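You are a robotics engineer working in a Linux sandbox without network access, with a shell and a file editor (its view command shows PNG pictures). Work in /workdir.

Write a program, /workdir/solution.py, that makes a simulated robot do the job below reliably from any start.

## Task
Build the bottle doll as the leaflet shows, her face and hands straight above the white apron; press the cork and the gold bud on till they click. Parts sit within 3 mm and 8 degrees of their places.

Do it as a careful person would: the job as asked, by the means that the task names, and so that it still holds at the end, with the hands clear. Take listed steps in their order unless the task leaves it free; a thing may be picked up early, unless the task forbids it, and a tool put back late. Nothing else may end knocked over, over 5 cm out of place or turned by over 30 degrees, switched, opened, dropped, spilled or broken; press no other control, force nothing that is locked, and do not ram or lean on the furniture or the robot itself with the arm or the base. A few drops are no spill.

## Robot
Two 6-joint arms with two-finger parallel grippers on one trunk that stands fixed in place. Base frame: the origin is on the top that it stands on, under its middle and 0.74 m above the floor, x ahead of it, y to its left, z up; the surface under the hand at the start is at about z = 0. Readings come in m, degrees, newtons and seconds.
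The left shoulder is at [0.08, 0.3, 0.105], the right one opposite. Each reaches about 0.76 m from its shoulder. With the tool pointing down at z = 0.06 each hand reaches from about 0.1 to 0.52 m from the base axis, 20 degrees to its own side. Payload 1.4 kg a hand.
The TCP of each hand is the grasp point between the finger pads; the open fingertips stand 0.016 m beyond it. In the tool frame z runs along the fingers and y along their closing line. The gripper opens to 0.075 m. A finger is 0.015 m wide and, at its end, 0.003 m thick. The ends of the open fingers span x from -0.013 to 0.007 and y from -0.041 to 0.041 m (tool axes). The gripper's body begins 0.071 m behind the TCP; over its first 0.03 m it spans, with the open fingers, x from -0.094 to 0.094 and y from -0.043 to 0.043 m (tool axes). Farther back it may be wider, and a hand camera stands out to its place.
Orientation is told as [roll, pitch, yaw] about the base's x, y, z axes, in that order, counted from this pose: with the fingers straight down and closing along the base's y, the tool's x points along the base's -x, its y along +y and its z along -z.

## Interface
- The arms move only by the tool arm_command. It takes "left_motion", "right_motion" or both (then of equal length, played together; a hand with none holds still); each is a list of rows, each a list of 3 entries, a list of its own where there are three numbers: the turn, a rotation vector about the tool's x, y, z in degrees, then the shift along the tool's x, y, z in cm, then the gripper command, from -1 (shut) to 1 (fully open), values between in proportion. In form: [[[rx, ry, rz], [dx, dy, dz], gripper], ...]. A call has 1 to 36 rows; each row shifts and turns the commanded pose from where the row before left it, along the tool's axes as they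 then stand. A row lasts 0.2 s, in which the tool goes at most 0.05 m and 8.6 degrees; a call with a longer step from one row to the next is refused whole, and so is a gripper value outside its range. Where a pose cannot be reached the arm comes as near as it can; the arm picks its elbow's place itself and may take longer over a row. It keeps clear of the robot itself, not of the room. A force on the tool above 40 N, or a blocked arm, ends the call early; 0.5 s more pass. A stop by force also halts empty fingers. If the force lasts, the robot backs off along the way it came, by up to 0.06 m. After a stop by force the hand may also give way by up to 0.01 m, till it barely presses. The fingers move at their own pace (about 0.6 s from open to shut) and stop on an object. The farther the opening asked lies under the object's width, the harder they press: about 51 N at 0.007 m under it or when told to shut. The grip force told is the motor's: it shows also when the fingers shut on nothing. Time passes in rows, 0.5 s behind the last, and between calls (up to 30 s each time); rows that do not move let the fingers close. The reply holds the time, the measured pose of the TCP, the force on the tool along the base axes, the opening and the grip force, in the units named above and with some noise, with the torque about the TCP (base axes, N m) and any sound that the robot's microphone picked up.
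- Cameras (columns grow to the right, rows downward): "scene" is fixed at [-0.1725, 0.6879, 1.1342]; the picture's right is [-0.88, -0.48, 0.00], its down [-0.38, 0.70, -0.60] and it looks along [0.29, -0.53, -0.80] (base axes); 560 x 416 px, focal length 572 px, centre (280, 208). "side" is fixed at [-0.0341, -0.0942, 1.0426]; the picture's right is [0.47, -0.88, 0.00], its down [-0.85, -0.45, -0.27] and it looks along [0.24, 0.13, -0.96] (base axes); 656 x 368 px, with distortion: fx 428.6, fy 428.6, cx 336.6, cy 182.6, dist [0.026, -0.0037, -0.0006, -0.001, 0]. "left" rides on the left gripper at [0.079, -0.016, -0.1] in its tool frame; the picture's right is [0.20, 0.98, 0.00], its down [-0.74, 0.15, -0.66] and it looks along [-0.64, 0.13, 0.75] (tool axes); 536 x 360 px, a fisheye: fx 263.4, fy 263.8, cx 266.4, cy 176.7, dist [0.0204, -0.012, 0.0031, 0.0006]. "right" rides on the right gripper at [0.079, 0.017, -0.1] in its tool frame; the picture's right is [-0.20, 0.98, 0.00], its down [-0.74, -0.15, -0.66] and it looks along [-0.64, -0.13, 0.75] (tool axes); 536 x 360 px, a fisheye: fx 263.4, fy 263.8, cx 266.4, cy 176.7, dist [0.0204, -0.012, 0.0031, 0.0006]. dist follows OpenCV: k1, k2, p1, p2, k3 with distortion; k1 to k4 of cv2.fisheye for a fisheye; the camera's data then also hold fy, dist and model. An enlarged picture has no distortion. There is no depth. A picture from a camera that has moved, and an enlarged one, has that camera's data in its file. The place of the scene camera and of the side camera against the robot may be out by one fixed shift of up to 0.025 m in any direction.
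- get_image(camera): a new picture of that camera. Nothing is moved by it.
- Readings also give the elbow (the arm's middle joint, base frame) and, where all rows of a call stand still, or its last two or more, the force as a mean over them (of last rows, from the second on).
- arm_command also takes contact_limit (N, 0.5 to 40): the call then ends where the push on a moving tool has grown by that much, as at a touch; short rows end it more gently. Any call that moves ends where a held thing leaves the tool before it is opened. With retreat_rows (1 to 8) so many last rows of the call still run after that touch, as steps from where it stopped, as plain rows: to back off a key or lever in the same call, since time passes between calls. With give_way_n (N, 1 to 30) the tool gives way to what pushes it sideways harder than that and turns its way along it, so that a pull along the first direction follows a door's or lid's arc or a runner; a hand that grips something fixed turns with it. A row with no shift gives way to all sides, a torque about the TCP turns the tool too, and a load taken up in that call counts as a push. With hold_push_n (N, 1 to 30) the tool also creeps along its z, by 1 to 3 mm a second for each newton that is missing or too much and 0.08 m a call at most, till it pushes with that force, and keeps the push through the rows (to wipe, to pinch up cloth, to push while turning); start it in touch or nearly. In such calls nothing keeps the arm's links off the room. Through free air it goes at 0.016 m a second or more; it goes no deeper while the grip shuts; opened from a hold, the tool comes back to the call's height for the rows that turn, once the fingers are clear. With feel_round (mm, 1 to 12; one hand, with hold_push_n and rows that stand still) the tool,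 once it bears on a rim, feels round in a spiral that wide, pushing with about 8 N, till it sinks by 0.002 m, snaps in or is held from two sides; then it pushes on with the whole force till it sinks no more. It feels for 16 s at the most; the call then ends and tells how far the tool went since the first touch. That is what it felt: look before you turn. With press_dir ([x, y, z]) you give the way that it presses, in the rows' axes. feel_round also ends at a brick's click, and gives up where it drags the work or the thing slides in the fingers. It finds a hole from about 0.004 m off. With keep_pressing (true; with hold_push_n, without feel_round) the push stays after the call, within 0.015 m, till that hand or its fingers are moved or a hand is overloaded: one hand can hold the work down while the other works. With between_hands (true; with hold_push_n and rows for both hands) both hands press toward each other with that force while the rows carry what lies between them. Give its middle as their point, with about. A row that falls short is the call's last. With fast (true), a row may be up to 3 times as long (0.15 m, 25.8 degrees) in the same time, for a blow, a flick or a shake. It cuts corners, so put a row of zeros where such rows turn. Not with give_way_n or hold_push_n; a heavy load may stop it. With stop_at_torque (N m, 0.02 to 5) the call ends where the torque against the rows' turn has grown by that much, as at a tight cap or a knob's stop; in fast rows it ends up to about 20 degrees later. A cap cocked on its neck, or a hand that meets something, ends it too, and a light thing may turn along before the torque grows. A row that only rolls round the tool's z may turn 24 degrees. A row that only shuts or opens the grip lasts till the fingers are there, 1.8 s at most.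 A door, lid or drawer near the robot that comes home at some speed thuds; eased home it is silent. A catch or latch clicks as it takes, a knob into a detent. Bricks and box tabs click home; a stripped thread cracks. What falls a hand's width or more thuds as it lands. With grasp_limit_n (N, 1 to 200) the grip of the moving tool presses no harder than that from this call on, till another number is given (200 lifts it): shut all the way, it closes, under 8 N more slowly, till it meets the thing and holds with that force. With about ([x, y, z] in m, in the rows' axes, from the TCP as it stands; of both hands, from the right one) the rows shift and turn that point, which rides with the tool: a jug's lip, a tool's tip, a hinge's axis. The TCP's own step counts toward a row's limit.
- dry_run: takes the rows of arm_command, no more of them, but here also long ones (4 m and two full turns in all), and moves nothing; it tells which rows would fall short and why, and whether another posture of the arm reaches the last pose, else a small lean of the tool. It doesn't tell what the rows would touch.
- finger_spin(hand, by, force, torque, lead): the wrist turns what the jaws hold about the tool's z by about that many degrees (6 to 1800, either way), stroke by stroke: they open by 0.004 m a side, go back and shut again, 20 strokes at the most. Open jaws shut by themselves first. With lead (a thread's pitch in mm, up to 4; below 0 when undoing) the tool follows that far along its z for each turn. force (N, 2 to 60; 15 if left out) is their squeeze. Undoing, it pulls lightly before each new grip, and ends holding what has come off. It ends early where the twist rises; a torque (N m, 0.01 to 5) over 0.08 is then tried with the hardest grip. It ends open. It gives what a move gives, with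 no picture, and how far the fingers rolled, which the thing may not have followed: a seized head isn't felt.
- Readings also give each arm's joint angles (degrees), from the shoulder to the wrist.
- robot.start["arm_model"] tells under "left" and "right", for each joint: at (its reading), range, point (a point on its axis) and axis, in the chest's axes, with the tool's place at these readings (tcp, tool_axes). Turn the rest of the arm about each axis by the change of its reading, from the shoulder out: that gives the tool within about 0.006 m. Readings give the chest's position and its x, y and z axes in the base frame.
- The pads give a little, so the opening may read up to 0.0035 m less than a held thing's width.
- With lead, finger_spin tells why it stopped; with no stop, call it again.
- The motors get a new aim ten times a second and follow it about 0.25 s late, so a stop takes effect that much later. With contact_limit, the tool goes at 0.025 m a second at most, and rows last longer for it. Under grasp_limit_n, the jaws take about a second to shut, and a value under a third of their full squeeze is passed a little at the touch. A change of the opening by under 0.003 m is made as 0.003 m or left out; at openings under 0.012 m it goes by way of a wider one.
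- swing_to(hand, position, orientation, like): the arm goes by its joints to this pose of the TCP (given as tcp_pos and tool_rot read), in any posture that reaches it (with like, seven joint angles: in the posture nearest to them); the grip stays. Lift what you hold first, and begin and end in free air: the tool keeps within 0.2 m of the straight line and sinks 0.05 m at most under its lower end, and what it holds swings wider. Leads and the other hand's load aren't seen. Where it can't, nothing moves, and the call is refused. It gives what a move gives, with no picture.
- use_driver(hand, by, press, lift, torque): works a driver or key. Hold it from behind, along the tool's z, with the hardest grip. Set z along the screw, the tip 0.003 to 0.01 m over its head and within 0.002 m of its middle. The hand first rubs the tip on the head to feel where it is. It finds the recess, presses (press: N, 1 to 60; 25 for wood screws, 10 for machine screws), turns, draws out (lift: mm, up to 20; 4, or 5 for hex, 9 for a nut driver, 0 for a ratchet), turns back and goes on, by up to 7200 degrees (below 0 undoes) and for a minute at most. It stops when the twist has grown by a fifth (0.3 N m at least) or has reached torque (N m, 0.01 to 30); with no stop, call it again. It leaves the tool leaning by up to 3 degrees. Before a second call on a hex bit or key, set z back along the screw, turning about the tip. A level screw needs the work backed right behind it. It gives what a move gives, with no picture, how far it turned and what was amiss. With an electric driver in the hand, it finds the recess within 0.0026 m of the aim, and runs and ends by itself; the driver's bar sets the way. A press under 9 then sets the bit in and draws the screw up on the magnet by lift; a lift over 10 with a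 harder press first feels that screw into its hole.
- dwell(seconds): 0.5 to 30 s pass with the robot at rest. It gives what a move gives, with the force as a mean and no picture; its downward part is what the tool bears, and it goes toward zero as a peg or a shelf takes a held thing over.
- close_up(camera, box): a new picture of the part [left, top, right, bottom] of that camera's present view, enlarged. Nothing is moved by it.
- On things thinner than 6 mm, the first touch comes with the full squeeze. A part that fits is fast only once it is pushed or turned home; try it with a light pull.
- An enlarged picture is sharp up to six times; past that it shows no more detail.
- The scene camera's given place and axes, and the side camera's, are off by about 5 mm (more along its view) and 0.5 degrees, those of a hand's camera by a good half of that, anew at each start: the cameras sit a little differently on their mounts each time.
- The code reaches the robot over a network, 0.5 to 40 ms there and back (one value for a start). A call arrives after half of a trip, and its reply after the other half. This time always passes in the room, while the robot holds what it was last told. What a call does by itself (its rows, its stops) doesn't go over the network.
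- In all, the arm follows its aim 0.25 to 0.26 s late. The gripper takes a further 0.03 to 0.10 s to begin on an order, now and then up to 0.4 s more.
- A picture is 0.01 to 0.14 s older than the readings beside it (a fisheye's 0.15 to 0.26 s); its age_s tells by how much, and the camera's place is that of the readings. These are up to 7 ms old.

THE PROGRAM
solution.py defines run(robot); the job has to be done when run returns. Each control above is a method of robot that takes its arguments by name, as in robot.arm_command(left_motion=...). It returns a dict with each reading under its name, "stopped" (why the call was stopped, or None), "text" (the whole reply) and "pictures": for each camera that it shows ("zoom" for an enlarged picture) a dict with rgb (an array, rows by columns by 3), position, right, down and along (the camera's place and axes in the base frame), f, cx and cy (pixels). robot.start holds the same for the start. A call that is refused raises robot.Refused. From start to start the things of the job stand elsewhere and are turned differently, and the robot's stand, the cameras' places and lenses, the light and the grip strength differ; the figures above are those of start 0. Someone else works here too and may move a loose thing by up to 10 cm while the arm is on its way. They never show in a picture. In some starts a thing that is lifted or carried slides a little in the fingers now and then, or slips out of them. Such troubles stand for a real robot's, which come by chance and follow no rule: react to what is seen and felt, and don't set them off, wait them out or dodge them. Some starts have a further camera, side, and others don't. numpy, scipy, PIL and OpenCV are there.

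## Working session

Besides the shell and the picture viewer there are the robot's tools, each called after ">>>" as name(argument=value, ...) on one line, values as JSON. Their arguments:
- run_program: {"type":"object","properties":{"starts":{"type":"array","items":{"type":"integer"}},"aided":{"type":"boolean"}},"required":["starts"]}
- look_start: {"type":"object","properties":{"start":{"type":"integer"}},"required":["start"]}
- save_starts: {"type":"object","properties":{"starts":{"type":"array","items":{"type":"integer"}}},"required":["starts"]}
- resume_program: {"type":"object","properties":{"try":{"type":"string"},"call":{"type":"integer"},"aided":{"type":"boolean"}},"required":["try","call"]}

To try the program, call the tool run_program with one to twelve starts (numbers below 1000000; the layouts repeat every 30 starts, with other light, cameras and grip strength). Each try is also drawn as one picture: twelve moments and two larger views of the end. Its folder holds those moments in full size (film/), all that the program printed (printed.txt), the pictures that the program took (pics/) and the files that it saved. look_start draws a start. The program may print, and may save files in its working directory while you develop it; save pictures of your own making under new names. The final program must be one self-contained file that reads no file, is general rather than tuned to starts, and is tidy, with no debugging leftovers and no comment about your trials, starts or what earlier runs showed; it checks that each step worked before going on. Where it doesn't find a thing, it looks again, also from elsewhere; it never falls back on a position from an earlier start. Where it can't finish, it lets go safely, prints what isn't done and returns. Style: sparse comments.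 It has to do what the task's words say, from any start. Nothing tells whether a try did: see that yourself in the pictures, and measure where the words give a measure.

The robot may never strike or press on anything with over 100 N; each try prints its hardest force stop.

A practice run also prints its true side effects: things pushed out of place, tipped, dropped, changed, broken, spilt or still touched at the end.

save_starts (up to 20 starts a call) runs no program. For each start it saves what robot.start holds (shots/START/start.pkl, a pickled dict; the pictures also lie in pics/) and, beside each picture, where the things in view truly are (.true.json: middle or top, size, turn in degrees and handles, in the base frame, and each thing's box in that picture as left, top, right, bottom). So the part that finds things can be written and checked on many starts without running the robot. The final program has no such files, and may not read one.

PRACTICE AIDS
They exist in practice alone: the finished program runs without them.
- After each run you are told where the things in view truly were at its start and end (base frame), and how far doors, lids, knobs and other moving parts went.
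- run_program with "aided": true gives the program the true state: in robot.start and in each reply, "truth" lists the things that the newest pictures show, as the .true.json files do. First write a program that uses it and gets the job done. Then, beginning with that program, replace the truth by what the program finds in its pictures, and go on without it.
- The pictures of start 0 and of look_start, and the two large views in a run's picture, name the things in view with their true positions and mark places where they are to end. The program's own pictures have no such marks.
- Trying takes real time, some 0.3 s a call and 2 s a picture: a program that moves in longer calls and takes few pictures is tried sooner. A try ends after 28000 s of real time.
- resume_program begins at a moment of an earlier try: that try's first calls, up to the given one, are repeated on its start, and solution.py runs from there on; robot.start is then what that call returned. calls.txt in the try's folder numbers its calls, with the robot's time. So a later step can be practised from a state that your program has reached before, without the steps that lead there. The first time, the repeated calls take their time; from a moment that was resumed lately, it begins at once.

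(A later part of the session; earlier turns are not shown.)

```bash
cd /workdir; wc -l src/*; cat src/j_job.py
```

```text
   227 src/a_geom.py
   295 src/b_shape.py
   149 src/c_parts.py
   148 src/d_fit.py
   159 src/e_belief.py
   241 src/f_scene.py
   206 src/g_arm.py
   262 src/h_plan.py
   281 src/i_find.py
   608 src/j_job.py
  2576 total


# ---------------------------------------------------------------- the job

# Poses of the left hand that together overlook its half of the table: x, y, heading, lean, bank.
SURVEY = [(320, 340, 20, 10, 15), (360, 460, -80, -10, -15), (320, 260, -60, 0, -15), (320, 140, 40, -10, 15)]
PUSHED, SLID = spread([3, 3, 1], [3, 3, 6]), spread(2.5, 9)
NUDGED, STUCK = spread([3, 3, 0.2], [0.3, 0.3, 4]), spread([0.5, 0.5, 4], [2, 2, 12])
STILL, SWAYED = spread(0.2, 0.3), spread(0, 1.5)


class Job:
    def __init__(self, robot):
        self.scene = Scene(robot.start)
        self.arms = {side: Arm(robot, self.scene, side) for side in SIDE}
        self.planner, self.finder = Planner(self.scene), Finder(self.scene)
        self.done, self.pressed, self.adjusted = set(), set(), []
        self.searches, self.trouble, self.threaded = 0, None, None

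    # Getting about

    def sides_near(self, point):
        return sorted(SIDE, key=lambda side: norm(point - foot_of(side)))

    def go(self, side, T, ahead=0.0):
        """Travels to T; the other arm makes way if need be, also for a further move ahead along the fingers."""
        scene, arm = self.scene, self.arms[side]
        room = scene.clearance(side, backed(T, np.array([0, -ahead])), scene.gap[side], scene.arm_balls(other(side)), False, False)
        way = arm.route(T) if room.min() > (10 if ahead else 0) else None
        if way is None:
            self.park(other(side))
            way = arm.route(T)
        try:
            if way is None:
                raise Setback(f"the {side} arm finds no free way")
            arm.travel(way)
        except Setback:
            self.planner.shun(side, T)
            raise

    def parked(self, side):
        return norm((self.arms[side].T - resting_pose(side))[:3, 3]) < 15

    def park(self, side):
        if not self.parked(side):
            way = self.arms[side].route(resting_pose(side))
            if way is None:
                raise Setback(f"the {side} arm finds no way back")
            self.arms[side].travel(way)

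    # Looking

    def begin(self):
        """Raises each hand, and finds out how its camera sits by looking at its own fingers."""
        for side, arm in self.arms.items():
            if not self.parked(side):
                arm.glide(pose(tool_rot(0, 4 * DEG), np.r_[arm.T[:2, 3], max(150, arm.T[2, 3])]), rest=0)
                arm.glide(pose(tool_rot(0, 10 * DEG), np.r_[arm.T[:2, 3] - [15, 0], max(185, arm.T[2, 3])]))
                for opening in (75, 30):
                    arm.grip(opening)
                    self.scene.measure_fingers(arm.picture(apply(arm.T, box([7], [-opening / 2 - 8, opening / 2 + 8], [-35, 18])), 8))
                self.park(side)
        return True

    def survey(self):
        """Wide pictures of the whole table, from somewhat other poses each time."""
        scene, finder, rng = self.scene, self.finder, np.random.default_rng(self.searches)
        finder.pictures = []
        for side, arm in self.arms.items():
            if scene.carried(side):
                continue
            arm.grip(0)
            for x, y, *angles in SURVEY:
                heading, lean, bank = (np.array(angles) + min(self.searches, 1) * rng.uniform([-25, 0, -8], [25, 15, 8])) * DEG
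                T = pose(tool_rot(SIDE[side] * heading, lean, SIDE[side] * bank), [x, SIDE[side] * y, 200])
                if self.planner.reachable(side, T) and scene.clearance(side, T[None], 0, scene.thing_balls(side)) > 14:
                    self.go(side, T)
                    finder.pictures.append(arm.picture())
            self.park(side)
            if not self.searches:
                arm.gain[:] = finder.balance(side)
        self.searches += 1
        finder.spot_fixtures()

    def look(self, side, name, moved):
        """Measures a thing in an enlarged picture; tells whether it was about where it was thought."""
        scene = self.scene
        pic = self.arms[side].picture(apply(scene.where(name), scene.figure(name)[0].points[:60]), 14)
        return scene.measure(pic, name, moved)

    def identify(self, side, name, spot, parent="table"):
        radius = self.scene.figure(name)[0].radius
        centre = spot + (self.scene.kit[name].centre * 0.8 if parent == "table" else 0)
        return self.finder.identify(self.arms[side].picture(centre[None], 1.2 * radius + 24), name, spot, parent)

    def ground(self, name):
        """Takes a part to stand upright on the ground if it looks so."""
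        scene, part = self.scene, self.scene.kit[name]
        if part.flips and tilt_of(scene.where(name)) > np.pi / 2:
            scene.recast(name, pose(rot(np.pi * EX), 2 * part.centre))
        T = scene.where(name)
        if tilt_of(T) < 9 * DEG and scene.parent[name] == "table":
            scene.stand(name, float(scene.support(T[:3, 3][None])[0]), 4)

    def face(self, name, spot, rise=55 * DEG):
        """Brings a free hand's camera to bear on a spot; tells which hand."""
        scene, distance = self.scene, 170 + 2 * self.scene.shapes[name].radius
        for reach in (distance, distance + 70):
            for side in self.sides_near(spot):
                T = None if scene.carried(side) else self.planner.view(side, spot + scene.kit[name].centre, reach, rise, skip=[name])
                if T is not None:
                    self.arms[side].grip(0)
                    self.go(side, T)
                    return side
        return None

    def inspect(self, name, spot, rise=55 * DEG):
        side = self.face(name, spot, 35 * DEG if name in ("bottle", "bud") else rise)
        if side and self.identify(side, name, spot):
            self.ground(name)
            DBG.say("found", name, DBG.off(self.scene, name))  #D
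            return True
        if side:
            self.planner.shun(side, self.arms[side].T)
        return False

    def inspect_doll(self, name):
        """Looks whether a lost part has landed on the neck or stem."""
        scene, part = self.scene, self.scene.kit[name]
        side = self.see_front(part.seat + part.centre[2], 22 * DEG)
        spindle, frame = scene.spindle(name)
        if self.identify(side, name, apply(frame, [part.seat * EZ + part.centre])[0], spindle):
            self.ground(name)
            if part.round:
                scene.recast(name, pose(rotz(-bearing(scene.local[name][:3, 0]))))
            if scene.misfit(name)[0] > 9:
                scene.forget(name)
        return scene.holder(name)

    def inspect_cork_hole(self):
        scene = self.scene
        if scene.holder(BOARDS[0]):
            T = scene.where(BOARDS[0]) @ pose(p=CORK_HOLE)
            side = self.face("cork", T[:3, 3], 30 * DEG)
            scene.put("cork", "table", T, spread([1.5, 1.5, 0.5], [1.5, 1.5, 0]))
            if not (side and self.look(side, "cork", NUDGED)):
                scene.forget("cork")
        return scene.holder("cork")

    def spot(self, name):
        if name == "cork" and self.inspect_cork_hole():
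            return True
        return any(self.inspect(name, spot) for spot in self.finder.candidates(name)[:2 + self.searches // 2])

    def take_stock(self):
        """Finds everything, the tall things first: till then the hands stay above them."""
        scene = self.scene
        for _ in range(3):
            self.survey()
            if all(scene.holder(name) for name in (*BOARDS, "leaflet")):
                break
        if not (scene.holder("bottle") or self.spot("bottle")):
            self.find("bottle")
        if scene.holder("cork") or self.spot("cork"):
            scene.floor = 72.0
        for name in scene.kit:
            if not scene.holder(name):
                self.spot(name)
        scene.floor = 0.0
        return True

    def find(self, name):
        for _ in range(3):
            self.survey()
            if self.spot(name) or name != "bottle" and self.inspect_doll(name):
                return
        raise GiveUp(f"the {name} can't be found")

    def recognise(self, side, name):
        """Checks from where the hand is that a part lies as believed; raises if plans for it have to be made anew."""
        scene, before = self.scene, self.scene.where(name)
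        parent = scene.parent[name]
        if self.look(side, name, SLID if parent in SIDE else PUSHED):
            change = untwist(inv(before) @ scene.where(name))
            if parent in SIDE or norm(change[:3]) < 8 and norm(change[3:5]) < 12 * DEG:
                return
        elif parent in SIDE:
            if self.holds(side, name) and self.identify(side, name, scene.centre(name), side):
                self.ground(name)
        else:
            spot = scene.centre(name)
            spot[2] = scene.support(spot[None])[0]
            scene.forget(name)
            if parent == "table" and self.identify(side, name, spot):
                self.ground(name)
        raise Setback(f"the {name} isn't as it was")

    # Handling

    def holds(self, side, name):
        return self.scene.gap[side] > min(0.6 * self.scene.kit[name].width, self.scene.kit[name].width - 4.5)

    def grasp(self, side, name, G):
        scene, arm, part = self.scene, self.arms[side], self.scene.kit[name]
        H = scene.where(name) @ G
        opening = self.planner.opening_for(side, name, H) or part.width + 8
        arm.grip(opening)
        self.go(side, backed(H, STAND_OFF), STAND_OFF)
        try:
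            for back in (20, 0):
                self.recognise(side, name)
                H = scene.where(name) @ G
                arm.glide(backed(H, back), 8)
            arm.settle(H, (0.9, 0.7))
            DBG.say("grasp", name, side, "open", opening, DBG.off(scene, name), "miss", untwist(inv(H) @ arm.T)[:3], "lag", arm.lag(), "lean", round(np.arccos(-H[2, 2]) / DEG))  #D
            arm.grip(0)
            DBG.say("gap", round(scene.gap[side], 1))  #D
            if not -6.5 < scene.gap[side] - part.width < 3 or not self.holds(side, name):
                scene.loosen(name, PUSHED, part.centre)
                raise Setback(f"the grip on the {name} isn't right")
        except Setback:
            self.planner.shun(side, H)
            arm.grip(opening)
            arm.glide(backed(H, STAND_OFF), 8)
            raise
        scene.hand_over(name, side)
        scene.loosen(name, spread(1.2, 3), part.centre)

    def pick(self, side, name, G):
        arm = self.arms[side]
        self.grasp(side, name, G)
        arm.relax()
        arm.exert(self.scene.kit[name].weight)
        arm.glide(shifted(arm.T, LIFT * EZ), 6)
        self.recognise(side, name)
        DBG.say("held", name, untwist(self.scene.local[name] @ G) / spread(1, 1), DBG.off(self.scene, name))  #D

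    def release(self, side, name, parent):
        scene, arm = self.scene, self.arms[side]
        opening = self.planner.opening_for(side, name, arm.T, None, (14, 8), 0.5) or scene.kit[name].width + 8
        arm.relax()
        if parent == "table":
            scene.hand_over(name, parent)
        else:
            self.drop_in(name)
        away = backed(arm.T, np.array([6, 20, STAND_OFF]))
        arm.grip(opening, arm.squeeze)
        for T, speed in zip(away, (3, 5, 10)):
            arm.nudge(T, speed)

    def set_down(self, side, name, goal):
        scene, arm, part = self.scene, self.arms[side], self.scene.kit[name]
        self.go(side, shifted(goal @ inv(scene.local[name]), LIFT * EZ))
        self.recognise(side, name)
        H = goal @ inv(scene.local[name])
        corners = hand_shape(round(part.width + 14))
        H = shifted(H, max(0, 0.8 - (scene.above_ground(apply(H, corners.V)) - corners.V_padding).min()) * EZ)
        if not self.planner.reachable(side, backed(H, np.array([0, STAND_OFF]))):
            raise Setback(f"the {name} has shifted in the fingers")
        arm.glide(shifted(H, 5 * EZ), 6)
        arm.nudge(shifted(H, 2 * EZ))
        arm.nudge(shifted(H, -0.3 * EZ))
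        self.release(side, name, "table")
        scene.loosen(name, spread([1.5, 1.5, 2], [2, 2, 2]) * (1 + tilt_of(goal) / (8 * DEG)), part.centre)
        self.recognise(side, name)
        self.ground(name)
        DBG.say("set down", name, DBG.off(scene, name))  #D

    def watch(self, side, name, poses):
        """Brings the other hand's camera to see the doll from the side, clear of these poses of this hand."""
        scene, part, watcher = self.scene, self.scene.kit[name], other(side)
        top = STEM_TOP if part.entry == STEM_TOP else NECK_TOP
        point = apply(scene.where("bottle"), [(0.9 * top + 0.1 * part.seat + 8) * EZ])[0]
        across = bearing(poses[0][:3, 1]) + np.array([0, np.pi])
        for distance in (235, 290):
            T = self.planner.view(watcher, point, distance, 12 * DEG, across, ["bottle", name, *scene.on_doll()], poses)
            if T is not None:
                self.arms[watcher].grip(0)
                self.go(watcher, T)
                return self.check_doll(watcher, scene.spindle(name)[0])
        self.park(watcher)

    def watchers(self, side):
        return [] if self.parked(other(side)) else [other(side)]

    def look_at_spindle(self, side, spindle):
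        return self.look(side, spindle, NUDGED if spindle == "bottle" else STILL)

    def check_doll(self, side, spindle="bottle"):
        """Looks whether the doll still stands where it was."""
        if not self.look_at_spindle(side, spindle):
            self.scene.forget("bottle")
            raise Setback("the doll isn't where it was")

    def line_up(self, side, name):
        """Measures the held part against the neck or stem under it."""
        scene, part = self.scene, self.scene.kit[name]
        spindle, frame = scene.spindle(name)
        top = min(part.entry, NECK_TOP if spindle == "bottle" else STEM_TOP)
        points = np.vstack([apply(scene.where(name), part.shape.points[:60]), apply(frame, [top * EZ, (top - 55) * EZ])])
        points = points[points[:, 2] < top + 85]
        sure = []
        for viewer in [side] + self.watchers(side):
            pic = self.arms[viewer].picture(points, 16)
            if viewer != side:
                scene.doubt_depth(side, name)
            held = scene.measure(pic, name, SLID if viewer == side else None)
            below = [scene.measure(pic, thing) for thing in dict.fromkeys([spindle, *scene.on_doll()[-1:]])]
            sure.append((held, any(below)))
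        if not sure[0][0]:
            self.recognise(side, name)
        if not np.any(sure, 0)[1]:
            scene.loosen("bottle", 1.5 * NUDGED)
            raise Setback(f"the {spindle} isn't seen under the {name}")

    def guide(self, name, goal):
        """A function that gives the hand's pose for the held part at a height on its neck or stem."""
        scene = self.scene
        turn = rotz(bearing((inv(scene.spindle(name)[1]) @ goal)[:3, 0]))
        return lambda height: scene.spindle(name)[1] @ pose(turn, height * EZ) @ inv(scene.local[name])

    def thread(self, side, name, goal):
        scene, arm, part, hand_at = self.scene, self.arms[side], self.scene.kit[name], self.guide(name, goal)

        def sweep():
            return [hand_at(h) for h in np.linspace(part.entry + HOVER, part.seat, 4)] + [backed(hand_at(part.seat), STAND_OFF)]

        for _ in range(2):
            self.watch(side, name, sweep())
            self.go(side, hand_at(part.entry + HOVER), 0 if self.watchers(side) else STAND_OFF)
            if self.watchers(side):
                break
        for height in (6, 2):
            self.line_up(side, name)
            if not self.planner.reachable(side, np.array(sweep())):
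                raise Setback(f"the {name} has shifted in the fingers")
            arm.nudge(hand_at(part.entry + height))
            mouth = apply(scene.local[name], [(min(part.entry, NECK_TOP) - part.entry) * (name == "cork") * EZ])[0]
            arm.settle(hand_at(part.entry + height), (0.2 + 0.15 * height, 1.2), mouth)
        DBG.say("aligned", name, "watched", bool(self.watchers(side)), (inv(scene.spindle(name)[1]) @ scene.where(name))[:3, 3], "lag", arm.lag(), DBG.off(scene, name), "|", DBG.off(scene, "bottle"))  #D
        free = self.descend(side, name, hand_at, part.entry - (4 if part.clicks else 8))
        self.look(side, name, SLID)
        if self.height_on_doll(name) > part.entry - (4.5 if not part.clicks else 0 if free else 2):
            self.planner.shun(side, arm.T)
            raise Setback(f"the {name} sticks")
        self.seat(side, name, hand_at)

    def height_on_doll(self, name):
        return (inv(self.scene.where("bottle")) @ self.scene.where(name))[2, 3]

    def descend(self, side, name, hand_at, bottom):
        """Moves the held part down its neck or stem; tells whether nothing has held it up."""
        arm, part, height = self.arms[side], self.scene.kit[name], self.height_on_doll(name)
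        while height > bottom:
            height = max(height - (3 if height > part.entry - 5.5 else 10 if height > part.seat + 14 else 4), bottom)
            arm.nudge(hand_at(height), 3.5)
            DBG.note("lower", round(height, 1), round(self.height_on_doll(name) - height, 1), (inv(self.scene.spindle(name)[1]) @ self.scene.where(name))[:2, 3], "lag", arm.lag(), self.scene.reply[side + "_contact_force"], self.scene.gap[side])  #D
            if self.height_on_doll(name) > height + 2 and arm.lag()[2] < -4.2:
                return False
        return True

    def seat(self, side, name, hand_at):
        """Brings a part that is on its neck or stem down to its seat, and lets go."""
        arm, part = self.arms[side], self.scene.kit[name]
        self.threaded = name
        if not part.clicks:
            arm.grip(0, GENTLE)
            for _ in range(3):
                if self.descend(side, name, hand_at, part.seat + 0.3) or self.height_on_doll(name) < part.seat + 9:
                    break
                arm.relax()
                arm.nudge(hand_at(self.height_on_doll(name) + 4))
        elif name not in self.pressed:
            self.press(side, name)
        DBG.say("seated", name, np.array(self.scene.misfit(name)) / [1, 1, DEG, DEG], name in self.pressed, DBG.off(self.scene, name), "|", DBG.off(self.scene, "bottle"))  #D
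        if name == "bud" and name in self.pressed:
            self.straighten(side)
        self.release(side, name, "doll")
        for watcher in self.watchers(side):
            self.look_at_spindle(watcher, self.scene.spindle(name)[0])
            self.look(watcher, name, STUCK)

    def press(self, side, name):
        """Pushes harder and harder till the part clicks, then eases off."""
        arm, newtons, most = self.arms[side], 0.0, 24 if name == "bud" and name not in self.adjusted else 33
        arm.clicked = False
        try:
            while not arm.clicked and newtons < most and arm.can_bear(newtons + 3) and self.scene.misfit(name)[1] > -14:
                newtons += 1.5 if newtons < 3 else 3
                arm.bear_down(newtons)
                DBG.note("press", newtons, np.array(self.scene.misfit(name)) / [1, 1, DEG, DEG], "lag", arm.lag(), self.scene.reply[side + "_contact_force"], arm.clicked, self.scene.gap[side])  #D
            for less in np.arange(newtons - 6, 0, -6):
                arm.bear_down(less)
        finally:
            if arm.clicked or newtons > 29:
                self.pressed.add(name)
            else:
                self.planner.shun(side, arm.T)

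    def straighten(self, side):
        """The cork has play in the neck: stands its stem upright by the bud in the hand."""
        scene, arm = self.scene, self.arms[side]
        arm.relax()
        arm.grip(0, GENTLE)
        for _ in range(3):
            scene.loosen("cork", SWAYED)
            for viewer in [side] + self.watchers(side):
                self.look_at_spindle(viewer, "cork")
            off = ((scene.spindle("bud")[1] - scene.where("bottle")) @ [0, 0, STEM_TOP, 1])[:3] * [1, 1, 0]
            DBG.say("lean", off, DBG.off(scene, "bud"))  #D
            if not 0.9 < norm(off) < 12:
                break
            arm.settle(shifted(arm.T, -off), (0.4, 2))
            scene.put("cork", "bottle", pose(p=NECK_TOP * EZ), spread([0.3, 0.3, 0.5], 0.3))

    def drop_in(self, name):
        """Takes a part that is let go on the neck or stem to come to rest on its seat."""
        scene, part = self.scene, self.scene.kit[name]
        spindle, frame = scene.spindle(name)
        spin = 0 if part.round else bearing((inv(frame) @ scene.where(name))[:3, 0])
        rest = inv(scene.where(spindle)) @ frame @ pose(rotz(spin), part.seat * EZ)
        scene.put(name, spindle, rest, spread([0.4, 0.4, 0.7], [1, 1, 4]))
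        scene.loosen("bottle", spread([1.5, 1.5, 0.02], [0.05, 0.05, 2]))
        if "cork" in scene.on_doll():
            scene.loosen("cork", SWAYED)
        self.threaded = None

    def adjust(self, name):
        """Takes hold of a part on the doll again, to turn it, press it home or set it straight."""
        scene = self.scene
        self.adjusted.append(name)
        moves = {side: self.planner.onto_doll(side, name) for side in SIDE}
        if not any(moves.values()):
            raise Setback(f"the {name} can't be gripped on the doll")
        side = min((side for side in SIDE if moves[side]), key=lambda side: moves[side][0])
        _, G, goal = moves[side]
        hand_at = self.guide(name, goal)
        if name == "bud":
            self.watch(side, name, backed(goal @ G, np.array([0, STAND_OFF])))
        else:
            self.park(other(side))
        self.grasp(side, name, G)
        self.threaded = name
        self.recognise(side, name)
        if name not in self.pressed:
            self.arms[side].settle(hand_at(self.height_on_doll(name) + 0.5), (1, 1.5))
        self.seat(side, name, hand_at)

    def see_doll(self, side, height, rise, azimuth):
        """Looks at the doll from as near that direction as the hand gets; tells whether it has a view."""
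        scene = self.scene
        T = self.planner.view(side, apply(scene.where("bottle"), [height * EZ])[0], 260, rise, azimuth, ["bottle", *scene.on_doll()])
        if T is None or scene.carried(side):
            return False
        self.arms[side].grip(0)
        self.go(side, T)
        self.check_doll(side)
        if "cork" in scene.on_doll():
            self.look_at_spindle(side, "cork")
        return True

    def see_front(self, height, rise):
        """Looks at the doll's front with a free hand; tells which."""
        doll = self.scene.where("bottle")
        for side in sorted(SIDE, key=lambda side: doll[:3, 0] @ unit(doll[:3, 3] - foot_of(side))):
            if self.see_doll(side, height, rise, bearing(-doll[:3, 0])):
                return side
        raise Setback("there is no view of the bottle")

    def sits(self, name):
        """Tells whether a part on the doll sits as it should; each try at bettering that makes it less fussy."""
        scene, part = self.scene, self.scene.kit[name]
        height = max(0.75 * part.seat + 15, part.seat + part.shape.V[:, 2].max() - 70)
        if not self.look(side := self.see_front(height, 22 * DEG), name, STUCK):
            self.planner.shun(side, self.arms[side].T)
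            scene.forget(name)
            if not self.inspect_doll(name):
                raise Setback(f"the {name} isn't on the doll")
        elif name == "bud":
            sight = bearing(scene.where("bottle")[:3, 3] - scene.where(side + " camera")[:3, 3])
            self.see_doll(other(side), height - 15, 15 * DEG, sight + np.array([-0.5, 0.5]) * np.pi)
        beside, above, tilt, turn = scene.misfit(name)
        DBG.say("sits", name, np.array([beside, above, tilt / DEG, turn / DEG]), DBG.off(scene, name), "|", DBG.off(scene, "bottle"))  #D
        leeway = min(0.7 + 0.15 * (self.adjusted.count(name) + (name in self.done)), 1)
        if above > 3.3 * leeway:
            self.pressed.discard(name)
        if part.clicks and name not in self.pressed:
            return False
        return beside < (2.7 * leeway if name == "bud" else 9) and abs(above) < 3.3 * leeway and abs(turn) < 6 * DEG * leeway

    # Steps

    def place_bottle(self):
        """One step toward the bottle standing between the arms, its apron to the right one; True once it does."""
        scene, planner = self.scene, self.planner
        T, spot, side = scene.where("bottle"), planner.work_spot(), scene.parent["bottle"]
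        if side in SIDE:
            move = planner.bottle_move(side, spot)
            self.set_down(side, "bottle", move[2] if move else planner.lay_down(side, "bottle"))
            return False
        if tilt_of(T) < 5 * DEG and norm(T[:3, 3] - spot) < 30 and abs(wrap(bearing(T[:3, 0]) - FRONT)) < 20 * DEG:
            return True
        moves = [(move[0], side, move[1]) for side in SIDE if (move := planner.bottle_move(side, spot))]
        if not moves:
            return tilt_of(T) < 5 * DEG
        _, side, G = min(moves, key=lambda move: move[0])
        self.pick(side, "bottle", G)
        return False

    def place(self, name):
        """One step toward the part sitting on the doll; True once it does."""
        scene, planner, parent = self.scene, self.planner, self.scene.parent[name]
        if name in scene.on_doll():
            if self.sits(name):
                return True
            self.adjust(name)
        elif parent in SIDE:
            if move := planner.onto_doll(parent, name):
                self.thread(parent, name, move[2])
            else:
                move = planner.turn_over(parent, name)
                self.set_down(parent, name, move[2] if move else planner.lay_down(parent, name))
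        else:
            for side in self.sides_near(scene.centre(name)):
                move = planner.onto_doll(side, name)
                DBG.say("plan", name, side, move and round(move[0], 2))  #D
                if move := move or planner.turn_over(side, name):
                    self.pick(side, name, move[1])
                    return False
            scene.forget(name)
            raise Setback(f"the {name} can't be gripped")
        return False

    def recover(self):
        """Gets the hands clear of the doll, and notes what they have lost."""
        scene = self.scene
        for side, arm in self.arms.items():
            for name in [name for name in scene.kit if scene.parent.get(name) == side]:
                part = scene.kit[name]
                arm.send([arm.aim], 2)
                over_doll = name != "bottle" and scene.holder("bottle") and scene.misfit(name)[0] < 12
                rise = part.entry + HOVER - self.height_on_doll(name) if over_doll else -np.inf
                if name == self.threaded or rise > -5 and not self.holds(side, name):
                    self.release(side, name, "doll")
                elif rise > 3:
                    arm.glide(shifted(arm.T, rise * EZ), 6)
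                    scene.loosen("bottle", NUDGED / 2)
                elif not self.holds(side, name):
                    scene.forget(name)
                    arm.exert(0)

    def step(self, name):
        scene = self.scene
        for needed in ("bottle", name):
            if not scene.holder(needed):
                self.find(needed)
        for _ in range(2):
            if scene.parent["bottle"] == "table" and scene.turn_doubt("bottle") > 4 * DEG:
                self.see_front(55, 35 * DEG)
        return self.place_bottle() if name == "bottle" else self.place(name)

    def withdraw(self):
        """Puts down what the hands hold and takes them out of the way."""
        for side in SIDE:
            for name in self.scene.kit:
                if self.scene.parent.get(name) == side:
                    self.set_down(side, name, self.planner.lay_down(side, name))
        for side in sorted(SIDE, key=lambda side: self.arms[side].T[1, 3] * -SIDE[side]):
            self.park(side)
        return True

    def persist(self, tries, step, *arguments):
        """Repeats a step till it reports success, recovering from each setback."""
        upset, self.planner.shunned = step == self.withdraw, []
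        for _ in range(tries):
            try:
                if upset:
                    self.recover()
                upset = False
                if step(*arguments):
                    return True
            except Setback as setback:
                DBG.say("SETBACK", setback)  #D
                if DBG.enough(): return False  #D
                upset, self.trouble = True, setback
        return False

    def build(self):
        if not (self.persist(3, self.begin) and self.persist(4, self.take_stock)):
            raise GiveUp(self.trouble)
        for name in [*self.scene.kit, "head", "bodice", "bud"]:
            if not self.persist(24, self.step, name):
                self.done.discard(name)
                raise GiveUp(f"the {name} won't go into place")
            self.done.add(name)
            DBG.say("DONE", name)  #D


def run(robot):
    job = Job(robot)
    try:
        job.build()
        print("The doll is built.")
    except GiveUp as reason:
        DBG.say("GIVE UP", reason)  #D
        print(f"Stopped: {reason}. Not done: " + ", ".join(name for name in job.scene.kit if name not in job.done))
    if not job.persist(4, job.withdraw):
        print(f"The hands aren't clear: {job.trouble}.")
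```

```bash
cd /workdir; cat src/i_find.py; sed -n 95,148p src/d_fit.py
```

```text
# ---------------------------------------------------------------- finding things

CELL = 4.0
GROUND = np.stack(np.meshgrid(spaced(92, 640, CELL), spaced(-600, 560, CELL), [0.0], indexing="ij"), -1)[:, :, 0]
TABLE_RGB = np.array([131.0, 135.5, 132.0])
CORK_HOLE = np.array([65.0, -45.0, BOARD_TOP])


def mean_under(image, mask):
    return cv2.filter2D(image.astype(np.float32), -1, (mask / mask.sum()).astype(np.float32), borderType=cv2.BORDER_CONSTANT)


@lru_cache(maxsize=None)
def attitudes(part):
    """Rotations that sample all the ways a part may lie."""
    step = min(20 * DEG, 9 / part.shape.radius)
    tilts = [0, 20, 40, 60, 78, 94, 113, 135, 157, 180][:6 if part.flips else None] if part.shape.radius < 50 else [0, 93]
    axes = [rotz(a) @ rot(t * DEG * EY) @ EZ for t in tilts
            for a in np.linspace(0, 2 * np.pi, 1 + int(2 * np.pi * np.sin(t * DEG) / step), endpoint=False)]
    return (swing(EZ, np.array(axes))[:, None] @ rotz(spaced(0, 336 * part.faces, 24) * DEG)).reshape(-1, 3, 3)


def uncovered(pic, covers):
    """A mask of the picture that is 1 where none of the covers is in the way."""
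    uv = np.stack(np.meshgrid(*(np.arange(2, n, 4) for n in pic.size)), -1)
    rays = pic.rays(uv.reshape(-1, 2))
    free = in_view(pic, 900 * rays, covers, 0) & (rays[:, 2] > 0.45)
    return cv2.erode(cv2.resize(free.reshape(uv.shape[:2]).astype(np.uint8), tuple(pic.size.tolist())), np.ones((7, 7), np.uint8))


def lookup(pic, image, X):
    """Values of an image that belongs to the picture, at the table-frame points X; 0 outside of it."""
    uv = pic.project((X - pic.pose[:3, 3]) @ pic.pose[:3, :3]).astype(np.float32)
    return cv2.remap(image.astype(np.float32), uv[..., 0], uv[..., 1], cv2.INTER_LINEAR)


@lru_cache(maxsize=2000)
def outline_from(shape, direction):
    return shape.outline(shape.middle + (170 + 2 * shape.radius) * unit(direction), 130)[:2]


class Patch:
    """An enlarged picture boiled down to how much each spot speaks for each paint, and for an edge of each slant."""

    def __init__(self, pic, shape, distance, covers):
        self.pic, self.shape = pic, shape
        self.cell = max(1.2, shape.radius / 22) * pic.f[0] / distance
        uv = np.stack(np.meshgrid(*(np.arange(0, n, self.cell) for n in pic.size)), -1)
        F = features(sample(pic, uv, 0.35 * self.cell))
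        free = in_view(pic, (distance - 0.3 * shape.radius) * pic.rays(uv.reshape(-1, 2)), covers, 0).reshape(F.shape[:2])
        like = np.array([likeness(F, paint) ** 0.5 for paint in range(ANY + 1)])
        for plain in (norm(F[..., 1:]) < 0.2, like[colour("wood")] > 0.7):
            if (plain & free).mean() > 0.2:
                like = like * (1 - 0.6 * np.exp(-0.5 * norm((F - np.median(F[plain & free], 0)) / [0.3, 0.06, 0.07]) ** 2))
        like[ANY] = like[[paint for paint in np.unique(shape.paint) if paint != ANY]].max(0)
        dx, dy = (CONTRAST * (features(sample(pic, uv + d, 0.2 * self.cell)) - features(sample(pic, uv - d, 0.2 * self.cell)))
                  for d in 0.55 * self.cell * np.eye(2))
        energy = norm(dx) ** 2 + norm(dy) ** 2 + 0.1 ** 2
        edges = [(norm(dx * np.cos(a) + dy * np.sin(a)) ** 2 / energy) ** 2 for a in np.arange(8) * np.pi / 8]
        edges = [cv2.GaussianBlur(cv2.dilate(edge.astype(np.float32), np.ones((3, 3))), (0, 0), 0.7) for edge in edges]
        edges = [edge - 0.6 * cv2.blur(edge, (11, 11)) for edge in edges]
        self.evidence = (np.concatenate([like - 0.42, edges]) * free).astype(np.float32)

    def slide(self, poses, most, edges=3.0):
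        """Each pose shifted across the picture to where it covers most evidence, and how much that is."""
        shape, skin, rim = self.shape, self.shape.skin[:260], 2 * most + 2
        padded = np.pad(self.evidence, ((0, 0), (rim, rim), (rim, rim)))
        windows = np.lib.stride_tricks.sliding_window_view(padded, (2 * most + 1,) * 2, (1, 2))
        covered, moved = [], []
        for T, eye in zip(poses, unit(inv(poses)[:, :3, 3] - shape.middle)):
            X = apply(T, shape.V[skin])
            area = -np.sum(unit(X) * (shape.N[skin] @ T[:3, :3].T), -1)
            E, m = outline_from(shape, tuple(np.round(4 * eye)))
            uv = self.pic.project(np.vstack([X[area > 0], apply(T, E)]))
            slant = np.round(bearing(m @ T[:3, :3].T) * 8 / np.pi).astype(int) % 8
            u, v = np.clip(np.round(uv / self.cell).astype(int) + rim - most, 0, np.array(windows.shape[2:0:-1]) - 1).T
            weights = np.r_[4 * area[area > 0] / len(skin), np.full(len(E), edges / len(E))].astype(np.float32)
            total = np.tensordot(weights, windows[np.r_[shape.paint[skin][area > 0], ANY + 1 + slant], v, u], 1)
            shift = (np.array(np.unravel_index(total.argmax(), total.shape))[::-1] - most) * self.cell
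            centre = apply(T, [shape.middle])[0]
            covered.append(total.max())
            moved.append(shifted(T, self.pic.rays(self.pic.project(centre) + shift) * norm(centre) - centre))
        return np.array(covered), np.array(moved)


def lookalikes(part, T, up):
    """Other attitudes about the same middle that a fit is easily mistaken for."""
    turns = [swing(EZ, up @ T[:3, :3])] + list(rot(12 * DEG * np.array([EX, -EX, EY, -EY, EZ, -EZ][:6 if part.faces else 4])))
    if "black" in part.paints:
        turns += list(rot(np.outer(spaced(24, 336, 24) * DEG, EX)))
    return T @ pose(turns, part.centre - np.array(turns) @ part.centre)


class Finder:
    """Spots things in wide pictures, and makes out how they lie in enlarged ones."""

    def __init__(self, scene):
        self.scene, self.pictures = scene, []

    def balance(self, side):
        """Channel gains that give the table its usual colour."""
        rgb = np.vstack([pic.rgb[:110, 60:-60].reshape(-1, 3)[::7] for pic in self.pictures if pic.camera == side])
        plain = rgb[norm(features(rgb)[:, 1:]) < 0.22]
        return (TABLE_RGB / np.median(plain, 0)).astype(np.float32) if len(plain) > 500 else np.ones(3, np.float32)

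    def replay(self, pictures):
        """Goes through earlier pictures, with the arms taken to be where they were then."""
        now = self.scene.reply
        for pic in pictures:
            self.scene.note(pic.reply)
            yield pic
        self.scene.note(now)

    def review(self):
        scene = self.scene
        for pic in self.replay(self.pictures):
            pic.pose, pic.F = scene.where(pic.camera + " camera"), features(cv2.GaussianBlur(pic.rgb * pic.gain, (0, 0), 0.8))
            pic.free = uncovered(pic, scene.covers(pic.camera, pic.pose, list(scene.kit) + list(BOARDS)))

    def measure_board(self, side, name):
        """Calibrates an arm on a board, beginning with the picture that shows most of it."""
        if name in self.scene.parent:
            rim = apply(self.scene.where(name), BOARD.creases[:, :3])[None]
            shown = {pic: lookup(pic, pic.free, rim).mean() for pic in self.pictures if pic.camera == side}
            for pic in self.replay(sorted((pic for pic in shown if shown[pic] > 0.3), key=shown.get, reverse=True)):
                self.scene.measure(pic, name, spread([6, 6, 0.1], [0.02, 0.02, 1]))

    def from_above(self, height):
        """For each wide picture: the ground's colour features, and a weight for how well it shows them."""
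        X = GROUND + np.multiply.outer(height, EZ)
        return [(lookup(pic, pic.F, X), (lookup(pic, pic.free, X) > 0.99) * np.clip(unit(pic.pose[:3, 3] - X)[..., 2] / 0.35 - 1, 0, 1))
                for pic in self.pictures]

    def spot_fixtures(self):
        self.review()
        self.spot_boards()
        doubt = self.scene.P.copy()
        for _ in range(2):
            self.scene.P = doubt.copy()
            for side in SIDE:
                self.measure_board(side, side + " board")
        for side in SIDE:
            self.measure_board(side, other(side) + " board")
        self.review()
        if "leaflet" not in self.scene.parent:
            self.spot_leaflet()
            self.review()

    def spot_boards(self):
        maps = self.from_above(BOARD_TOP)
        wood = sum((np.sqrt(likeness(F, colour("wood"))) - 0.35) * w for F, w in maps) / (sum(w for _, w in maps) + 0.3)
        k = spaced(-180, 180, CELL)
        offsets, yaws = np.stack(np.meshgrid(k, k, [0], indexing="ij"), -1)[:, :, 0], spaced(-45, 45, 3) * DEG
        beyond = [(np.abs(offsets @ rotz(yaw))[..., :2] - BOARD.V.max(0)[:2]).max(-1) for yaw in yaws]
        scores = np.array([mean_under(wood, b < 0) - 0.3 * mean_under(wood, (b > 0) & (b < 20)) for b in beyond])
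        for name, sign in zip(BOARDS, (1, -1)):
            yaw, i, j = np.unravel_index(np.argmax(scores * (sign * GROUND[..., 1] > 0)), scores.shape)
            DBG.note("board", name, scores[yaw, i, j])  #D
            if name not in self.scene.parent and scores[yaw, i, j] > 0.2:
                self.scene.put(name, "table", pose(rotz(yaws[yaw]), GROUND[i, j]), spread([14, 14, 0.2], [0.05, 0.05, 4]))

    def spot_leaflet(self):
        """Looks for its grid of drawings on white paper."""
        y, slant = spaced(-460, 460, 6), spaced(11, 287, 6)
        across, up = np.meshgrid(spaced(-228, 228, 6), slant, indexing="ij")
        near = np.min([np.hypot(across - a, (up - b) * 0.7) for a in (152, 54, -48, -149) for b in (216, 130, 47)], 0)
        drawn, blank, beside = near < 17, (near > 30) & (np.abs(across) < 208) & (up < 255), np.abs(across) > 214
        layers = []
        for pic in self.pictures:
            ink = np.clip(norm(pic.F[..., 1:]) / 0.25, 0, 1)
            layers.append(np.dstack([ink, np.clip((pic.F[..., 0] - 5.0) / 0.2, -1, 1) * (1 - ink)]) * pic.free[..., None])

        def best_of(xs, yaws):
            found = []
            for x, yaw in zip(*grid(xs, yaws)):
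                X = apply(pose(rotz(yaw * DEG), x * EX) @ SHEET, np.stack(grid([0], y, slant), -1)).reshape(len(y), -1, 3)
                ink, paper = np.moveaxis(sum(lookup(pic, layer, X) for pic, layer in zip(self.pictures, layers)), -1, 0)
                score = mean_under(ink, drawn) + mean_under(0.3 * paper - ink, blank) - 0.12 * mean_under(paper, beside)
                found.append((score[:, len(slant) // 2].max(), x, y[score[:, len(slant) // 2].argmax()], yaw))
            return max(found)

        _, x, _, yaw = best_of(spaced(470, 610, 14), spaced(-8, 8, 4))
        score, x, y, yaw = best_of(x + spaced(-9, 9, 3), yaw + spaced(-3, 3, 1))
        DBG.note("leaflet", score)  #D
        if score > 0.4:
            self.scene.put("leaflet", "table", pose(rotz(yaw * DEG), x * EX) @ pose(p=y * EY), spread(3, 1))

    def candidates(self, name):
        """Spots where the wide pictures show a patch of the part's colour, the likeliest first."""
        scene, part = self.scene, self.scene.kit[name]
        ground = scene.support(GROUND)
        radius = {"bottle": 28, "cork": 11}.get(name, part.width / 2) / CELL
        alike, shown = 0, 0.25
        for F, w in self.from_above(ground + (45 if name == "bottle" else min(part.centre[2], 12))):
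            like = np.max([likeness(F, colour(paint)) for paint in part.paints], 0) ** 0.5
            for plain in ((w > 0) & (ground > 0), (w > 0) & (ground == 0)):
                if plain.sum() > 200:
                    like = like * (1 - np.exp(-0.5 * norm((F - np.median(F[plain], 0)) / [0.45, 0.07, 0.08]) ** 2))
            alike, shown = alike + like * w, shown + w
        alike, k = alike / shown, np.arange(-int(radius) - 7, int(radius) + 8)
        r, quarter = np.hypot(k[:, None], k), np.arctan2(k[:, None], k) // (np.pi / 2) % 4
        around = np.max([mean_under(alike, (r > radius + 2.5) & (r < radius + 7) & (quarter == i)) for i in range(4)], 0)
        score = mean_under(alike, r < 0.85 * radius) - 0.8 * around
        for known in scene.things():
            if known in scene.kit and known != name and scene.holder(known) == "table":
                score[norm(GROUND[..., :2] - scene.centre(known)[:2]) < scene.kit[known].width / 2 + 3] = 0
        for foot, size in [(foot_of(side), 95) for side in SIDE] + [(0 * EZ, 120)]:
            score[norm(GROUND[..., :2] - foot[:2]) < size] = 0
        spots = []
        while len(spots) < 4 and score.max() > 0.03:
            at = np.unravel_index(score.argmax(), score.shape)
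            spots.append(GROUND[at] + ground[at] * EZ)
            DBG.note("candidate", name, spots[-1], score[at])  #D
            score[norm(GROUND - GROUND[at]) < 30] = 0
        return spots

    def guesses(self, patch, camera, part, R, spot, resting):
        """Poses in the camera's frame, one for each attitude and each level of ground that fits the picture."""
        heights = -((patch.shape.points - part.centre) @ R[:, 2].T).min(0) * resting

        def laid(spot):
            return inv(camera) @ pose(R, spot + np.outer(heights, EZ) - R @ part.centre)

        few = shuffled(len(R))[:150]
        cover, poses = patch.slide(laid(spot)[few], 22, 1)
        ray = camera[:3, :3] @ apply(poses[cover.argmax()], [part.centre])[0]
        spots = [camera[:3, 3] + ray]
        if resting:
            rise, around = heights[few][cover.argmax()], box([-7, 7], [-7, 7], [0])
            spots = [camera[:3, 3] + ray * (level + rise - camera[2, 3]) / ray[2] - rise * EZ for level in (0, BOARD_TOP)]
            spots = [x for x in spots if (np.abs(self.scene.support(x + around) - x[2]) < 1).any()] or spots
        return [patch.slide(laid(x), 7) for x in spots]

    def merits(self, fits, patch, camera, part, resting):
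        """How well each fit explains the picture's edges and colours, and how likely the part is to lie so."""
        cover = patch.slide(np.array([fit.T for fit in fits]), 0, 0)[0]
        score, length = np.array([(fit.score, fit.length) for fit in fits]).T
        merit = 0.1 + (score - 0.1) * length / max(length[score.argmax()], 1) + 0.3 * (cover / max(cover.max(), 0.1) - 1)
        for i, fit in enumerate(fits):
            X, tilt = apply(camera @ fit.T, patch.shape.points), tilt_of(camera @ fit.T)
            merit[i] -= fit.count < 40
            if resting:
                merit[i] -= 0.03 * max(abs((X[:, 2] - self.scene.support(X)).min()) - 5, 0)
                merit[i] += 0.1 * (np.abs(tilt - [0, part.lies, np.pi]).min() < 9 * DEG) + 0.02 * (tilt < 9 * DEG)
        return merit

    def identify(self, pic, name, spot, parent="table"):
        """Makes out how a part lies that is on the ground near the spot, or else has its centre there."""
        scene, part = self.scene, self.scene.kit[name]
        (shape, members), camera, R = scene.figure(name), scene.where(pic.camera + " camera"), attitudes(part)
        R = R[R[:, 2, 2] > 0.999] if members[1:] else R
        covers = scene.covers(pic.camera, camera, members)
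        patch, starts = Patch(pic, shape, norm(spot + 2 * BOARD_TOP * (parent == "table") * EZ - camera[:3, 3]), covers), []
        for left, guesses in self.guesses(patch, camera, part, R, spot, parent == "table"):
            for k in range(10):
                i = np.argmax(left - 1e6 * (R[:, 2, 2] < 0.999) * (k <= part.faces))
                starts.append(guesses[i])
                agree = np.einsum("nij,ij->nj", R, R[i])
                left[(agree.min(1) if part.faces else agree[:, 2]) > np.cos(26 * DEG)] = -np.inf
        root = np.diag(1 / spread(0.25 * part.shape.radius, 20)) @ adjoint(pose(p=-part.centre))
        reaches = np.array([4.5, 3, 2, 1.4, 1.1]) * max(1, part.shape.radius / 40)
        fits = []
        for _ in range(2):
            rough = [refine(shape, pic, T, reaches, covers, (T, root), 200) for T in starts]
            fits += [refine(shape, pic, fit.T, [1.5, 1.0, 1.0], covers, (fit.T, root), 900) for fit in rough]
            merit = self.merits(fits, patch, camera, part, parent == "table")
            starts = lookalikes(part, fits[merit.argmax()].T, camera[2, :3])
        fit = fits[merit.argmax()]
        turn, doubt = apron_turn(pic, fit.T, covers) if name == "bottle" else (0, 0)
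        if doubt:
            fit = refine(shape, pic, fit.T @ pose(rotz(turn)), [2, 1, 1], covers)
        paint = paint_score(shape, pic, fit.T, covers)
        seen = merit.max() > 0.2 and fit.score > 0.22 and paint > 0.5
        DBG.note("identify", name, [(round(m, 2), round(f.score, 2), round(tilt_of(camera @ f.T) / DEG)) for m, f in sorted(zip(merit.tolist(), fits), key=lambda x: -x[0])[:6]])  #D
        if seen:
            scene.put(name, parent, inv(scene.where(parent)) @ camera @ fit.T, spread(25, 20))
            scene.absorb(pic, name, shape, fit)
        DBG.measured(scene, pic, name, fit.T, fit, paint, False, -2, seen)  #D
        return seen
            match = weight * np.exp(-0.5 * (miss / sigma[:, None]) ** 2)
            best = match.argmax(1)
            match = match[rows, best]
            w = match / (match + 0.15) / sigma ** 2 * min(1, 120 / len(X))
            H, g = (J.T * w) @ J, (J.T * w) @ offset[rows, best]
            d = np.linalg.solve(H + H0, g + g0)
        T = T @ twist(d)
        values, vectors = np.linalg.eigh(H)
        root = (vectors * np.sqrt(np.maximum(values, 1e-9))).T
        rest = vectors.T @ (g - H @ d) / np.sqrt(np.maximum(values, 1e-9))
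        worth = np.where(inner == outer, 0.35, 1)
        fit = Fit(T, root, rest, float(match @ worth / worth.sum()), len(X))
        fit.points, fit.length = (X, m, offset[rows, best] - J @ d, match), worth.sum()
    return fit


def apron_turn(pic, T, covers):
    """How far the bottle at pose T has to be turned for its apron to match the picture, and the doubt in that."""
    turns = spaced(-180, 178, 2) * DEG
    z, angle = grid(spaced(20, 64, 4), turns)
    N = np.c_[np.cos(angle), np.sin(angle), 0 * angle]
    X = apply(T, N * dress_radius(z)[:, None] + np.outer(z, EZ))
    facing = -np.sum(N @ T[:3, :3].T * unit(X), -1)
    seen = np.flatnonzero((facing > 0.3) & in_view(pic, X, covers))
    if len(seen) < 40:
        return 0.0, 0.0
    F = features(sample(pic, pic.project(X[seen])[None], 1.4))[0]
    white = np.clip((0.3 - F[:, 1]) / 0.12, -1, 1) * facing[seen]
    agreement = (np.abs(wrap(angle[seen] - turns[:, None])) < half_apron(z[seen])) @ white
    if agreement[len(turns) // 2] > agreement.max() - 25:
        return 0.0, 0.0
    likely = turns[agreement > agreement.max() - 6]
    middle = np.angle(np.exp(1j * likely).sum())
    return middle, 3 * DEG + wrap(likely - middle).std()


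def paint_score(shape, pic, T, covers=(), most=500):
    """How well the picture's colours agree with the shape's paints at pose T."""
    X, paint = shape.facing(inv(T)[:3, 3], most)
    X = apply(T, X)
    seen = in_view(pic, X, covers) & (paint != ANY)
    if seen.sum() < 8:
        return 0.0
    F = features(sample(pic, pic.project(X[seen])[None], 1.4))[0]
    return float(np.sqrt(likeness(F, paint[seen])).mean())


def spill(shape, pic, T, covers):
    """The share of a shape's outline at pose T across which the picture's colour just goes on."""
    X, m, _, outer = shape.outline(inv(T)[:3, 3], 200)
    inside, beyond = apply(T, X - 1.5 * m), apply(T, X + 2.5 * m)
    rim = (outer == ANY) & ~shape.blocks(inv(T)[:3, 3], apply(inv(T), 2 * beyond)) & in_view(pic, beyond, covers)
    F = features(sample(pic, pic.project(np.array([inside, beyond])), 1.4))
    return np.sum(rim & (norm((F[0] - F[1]) / [0.5, 0.1, 0.16]) < 1)) / max(rim.sum(), 1)
```

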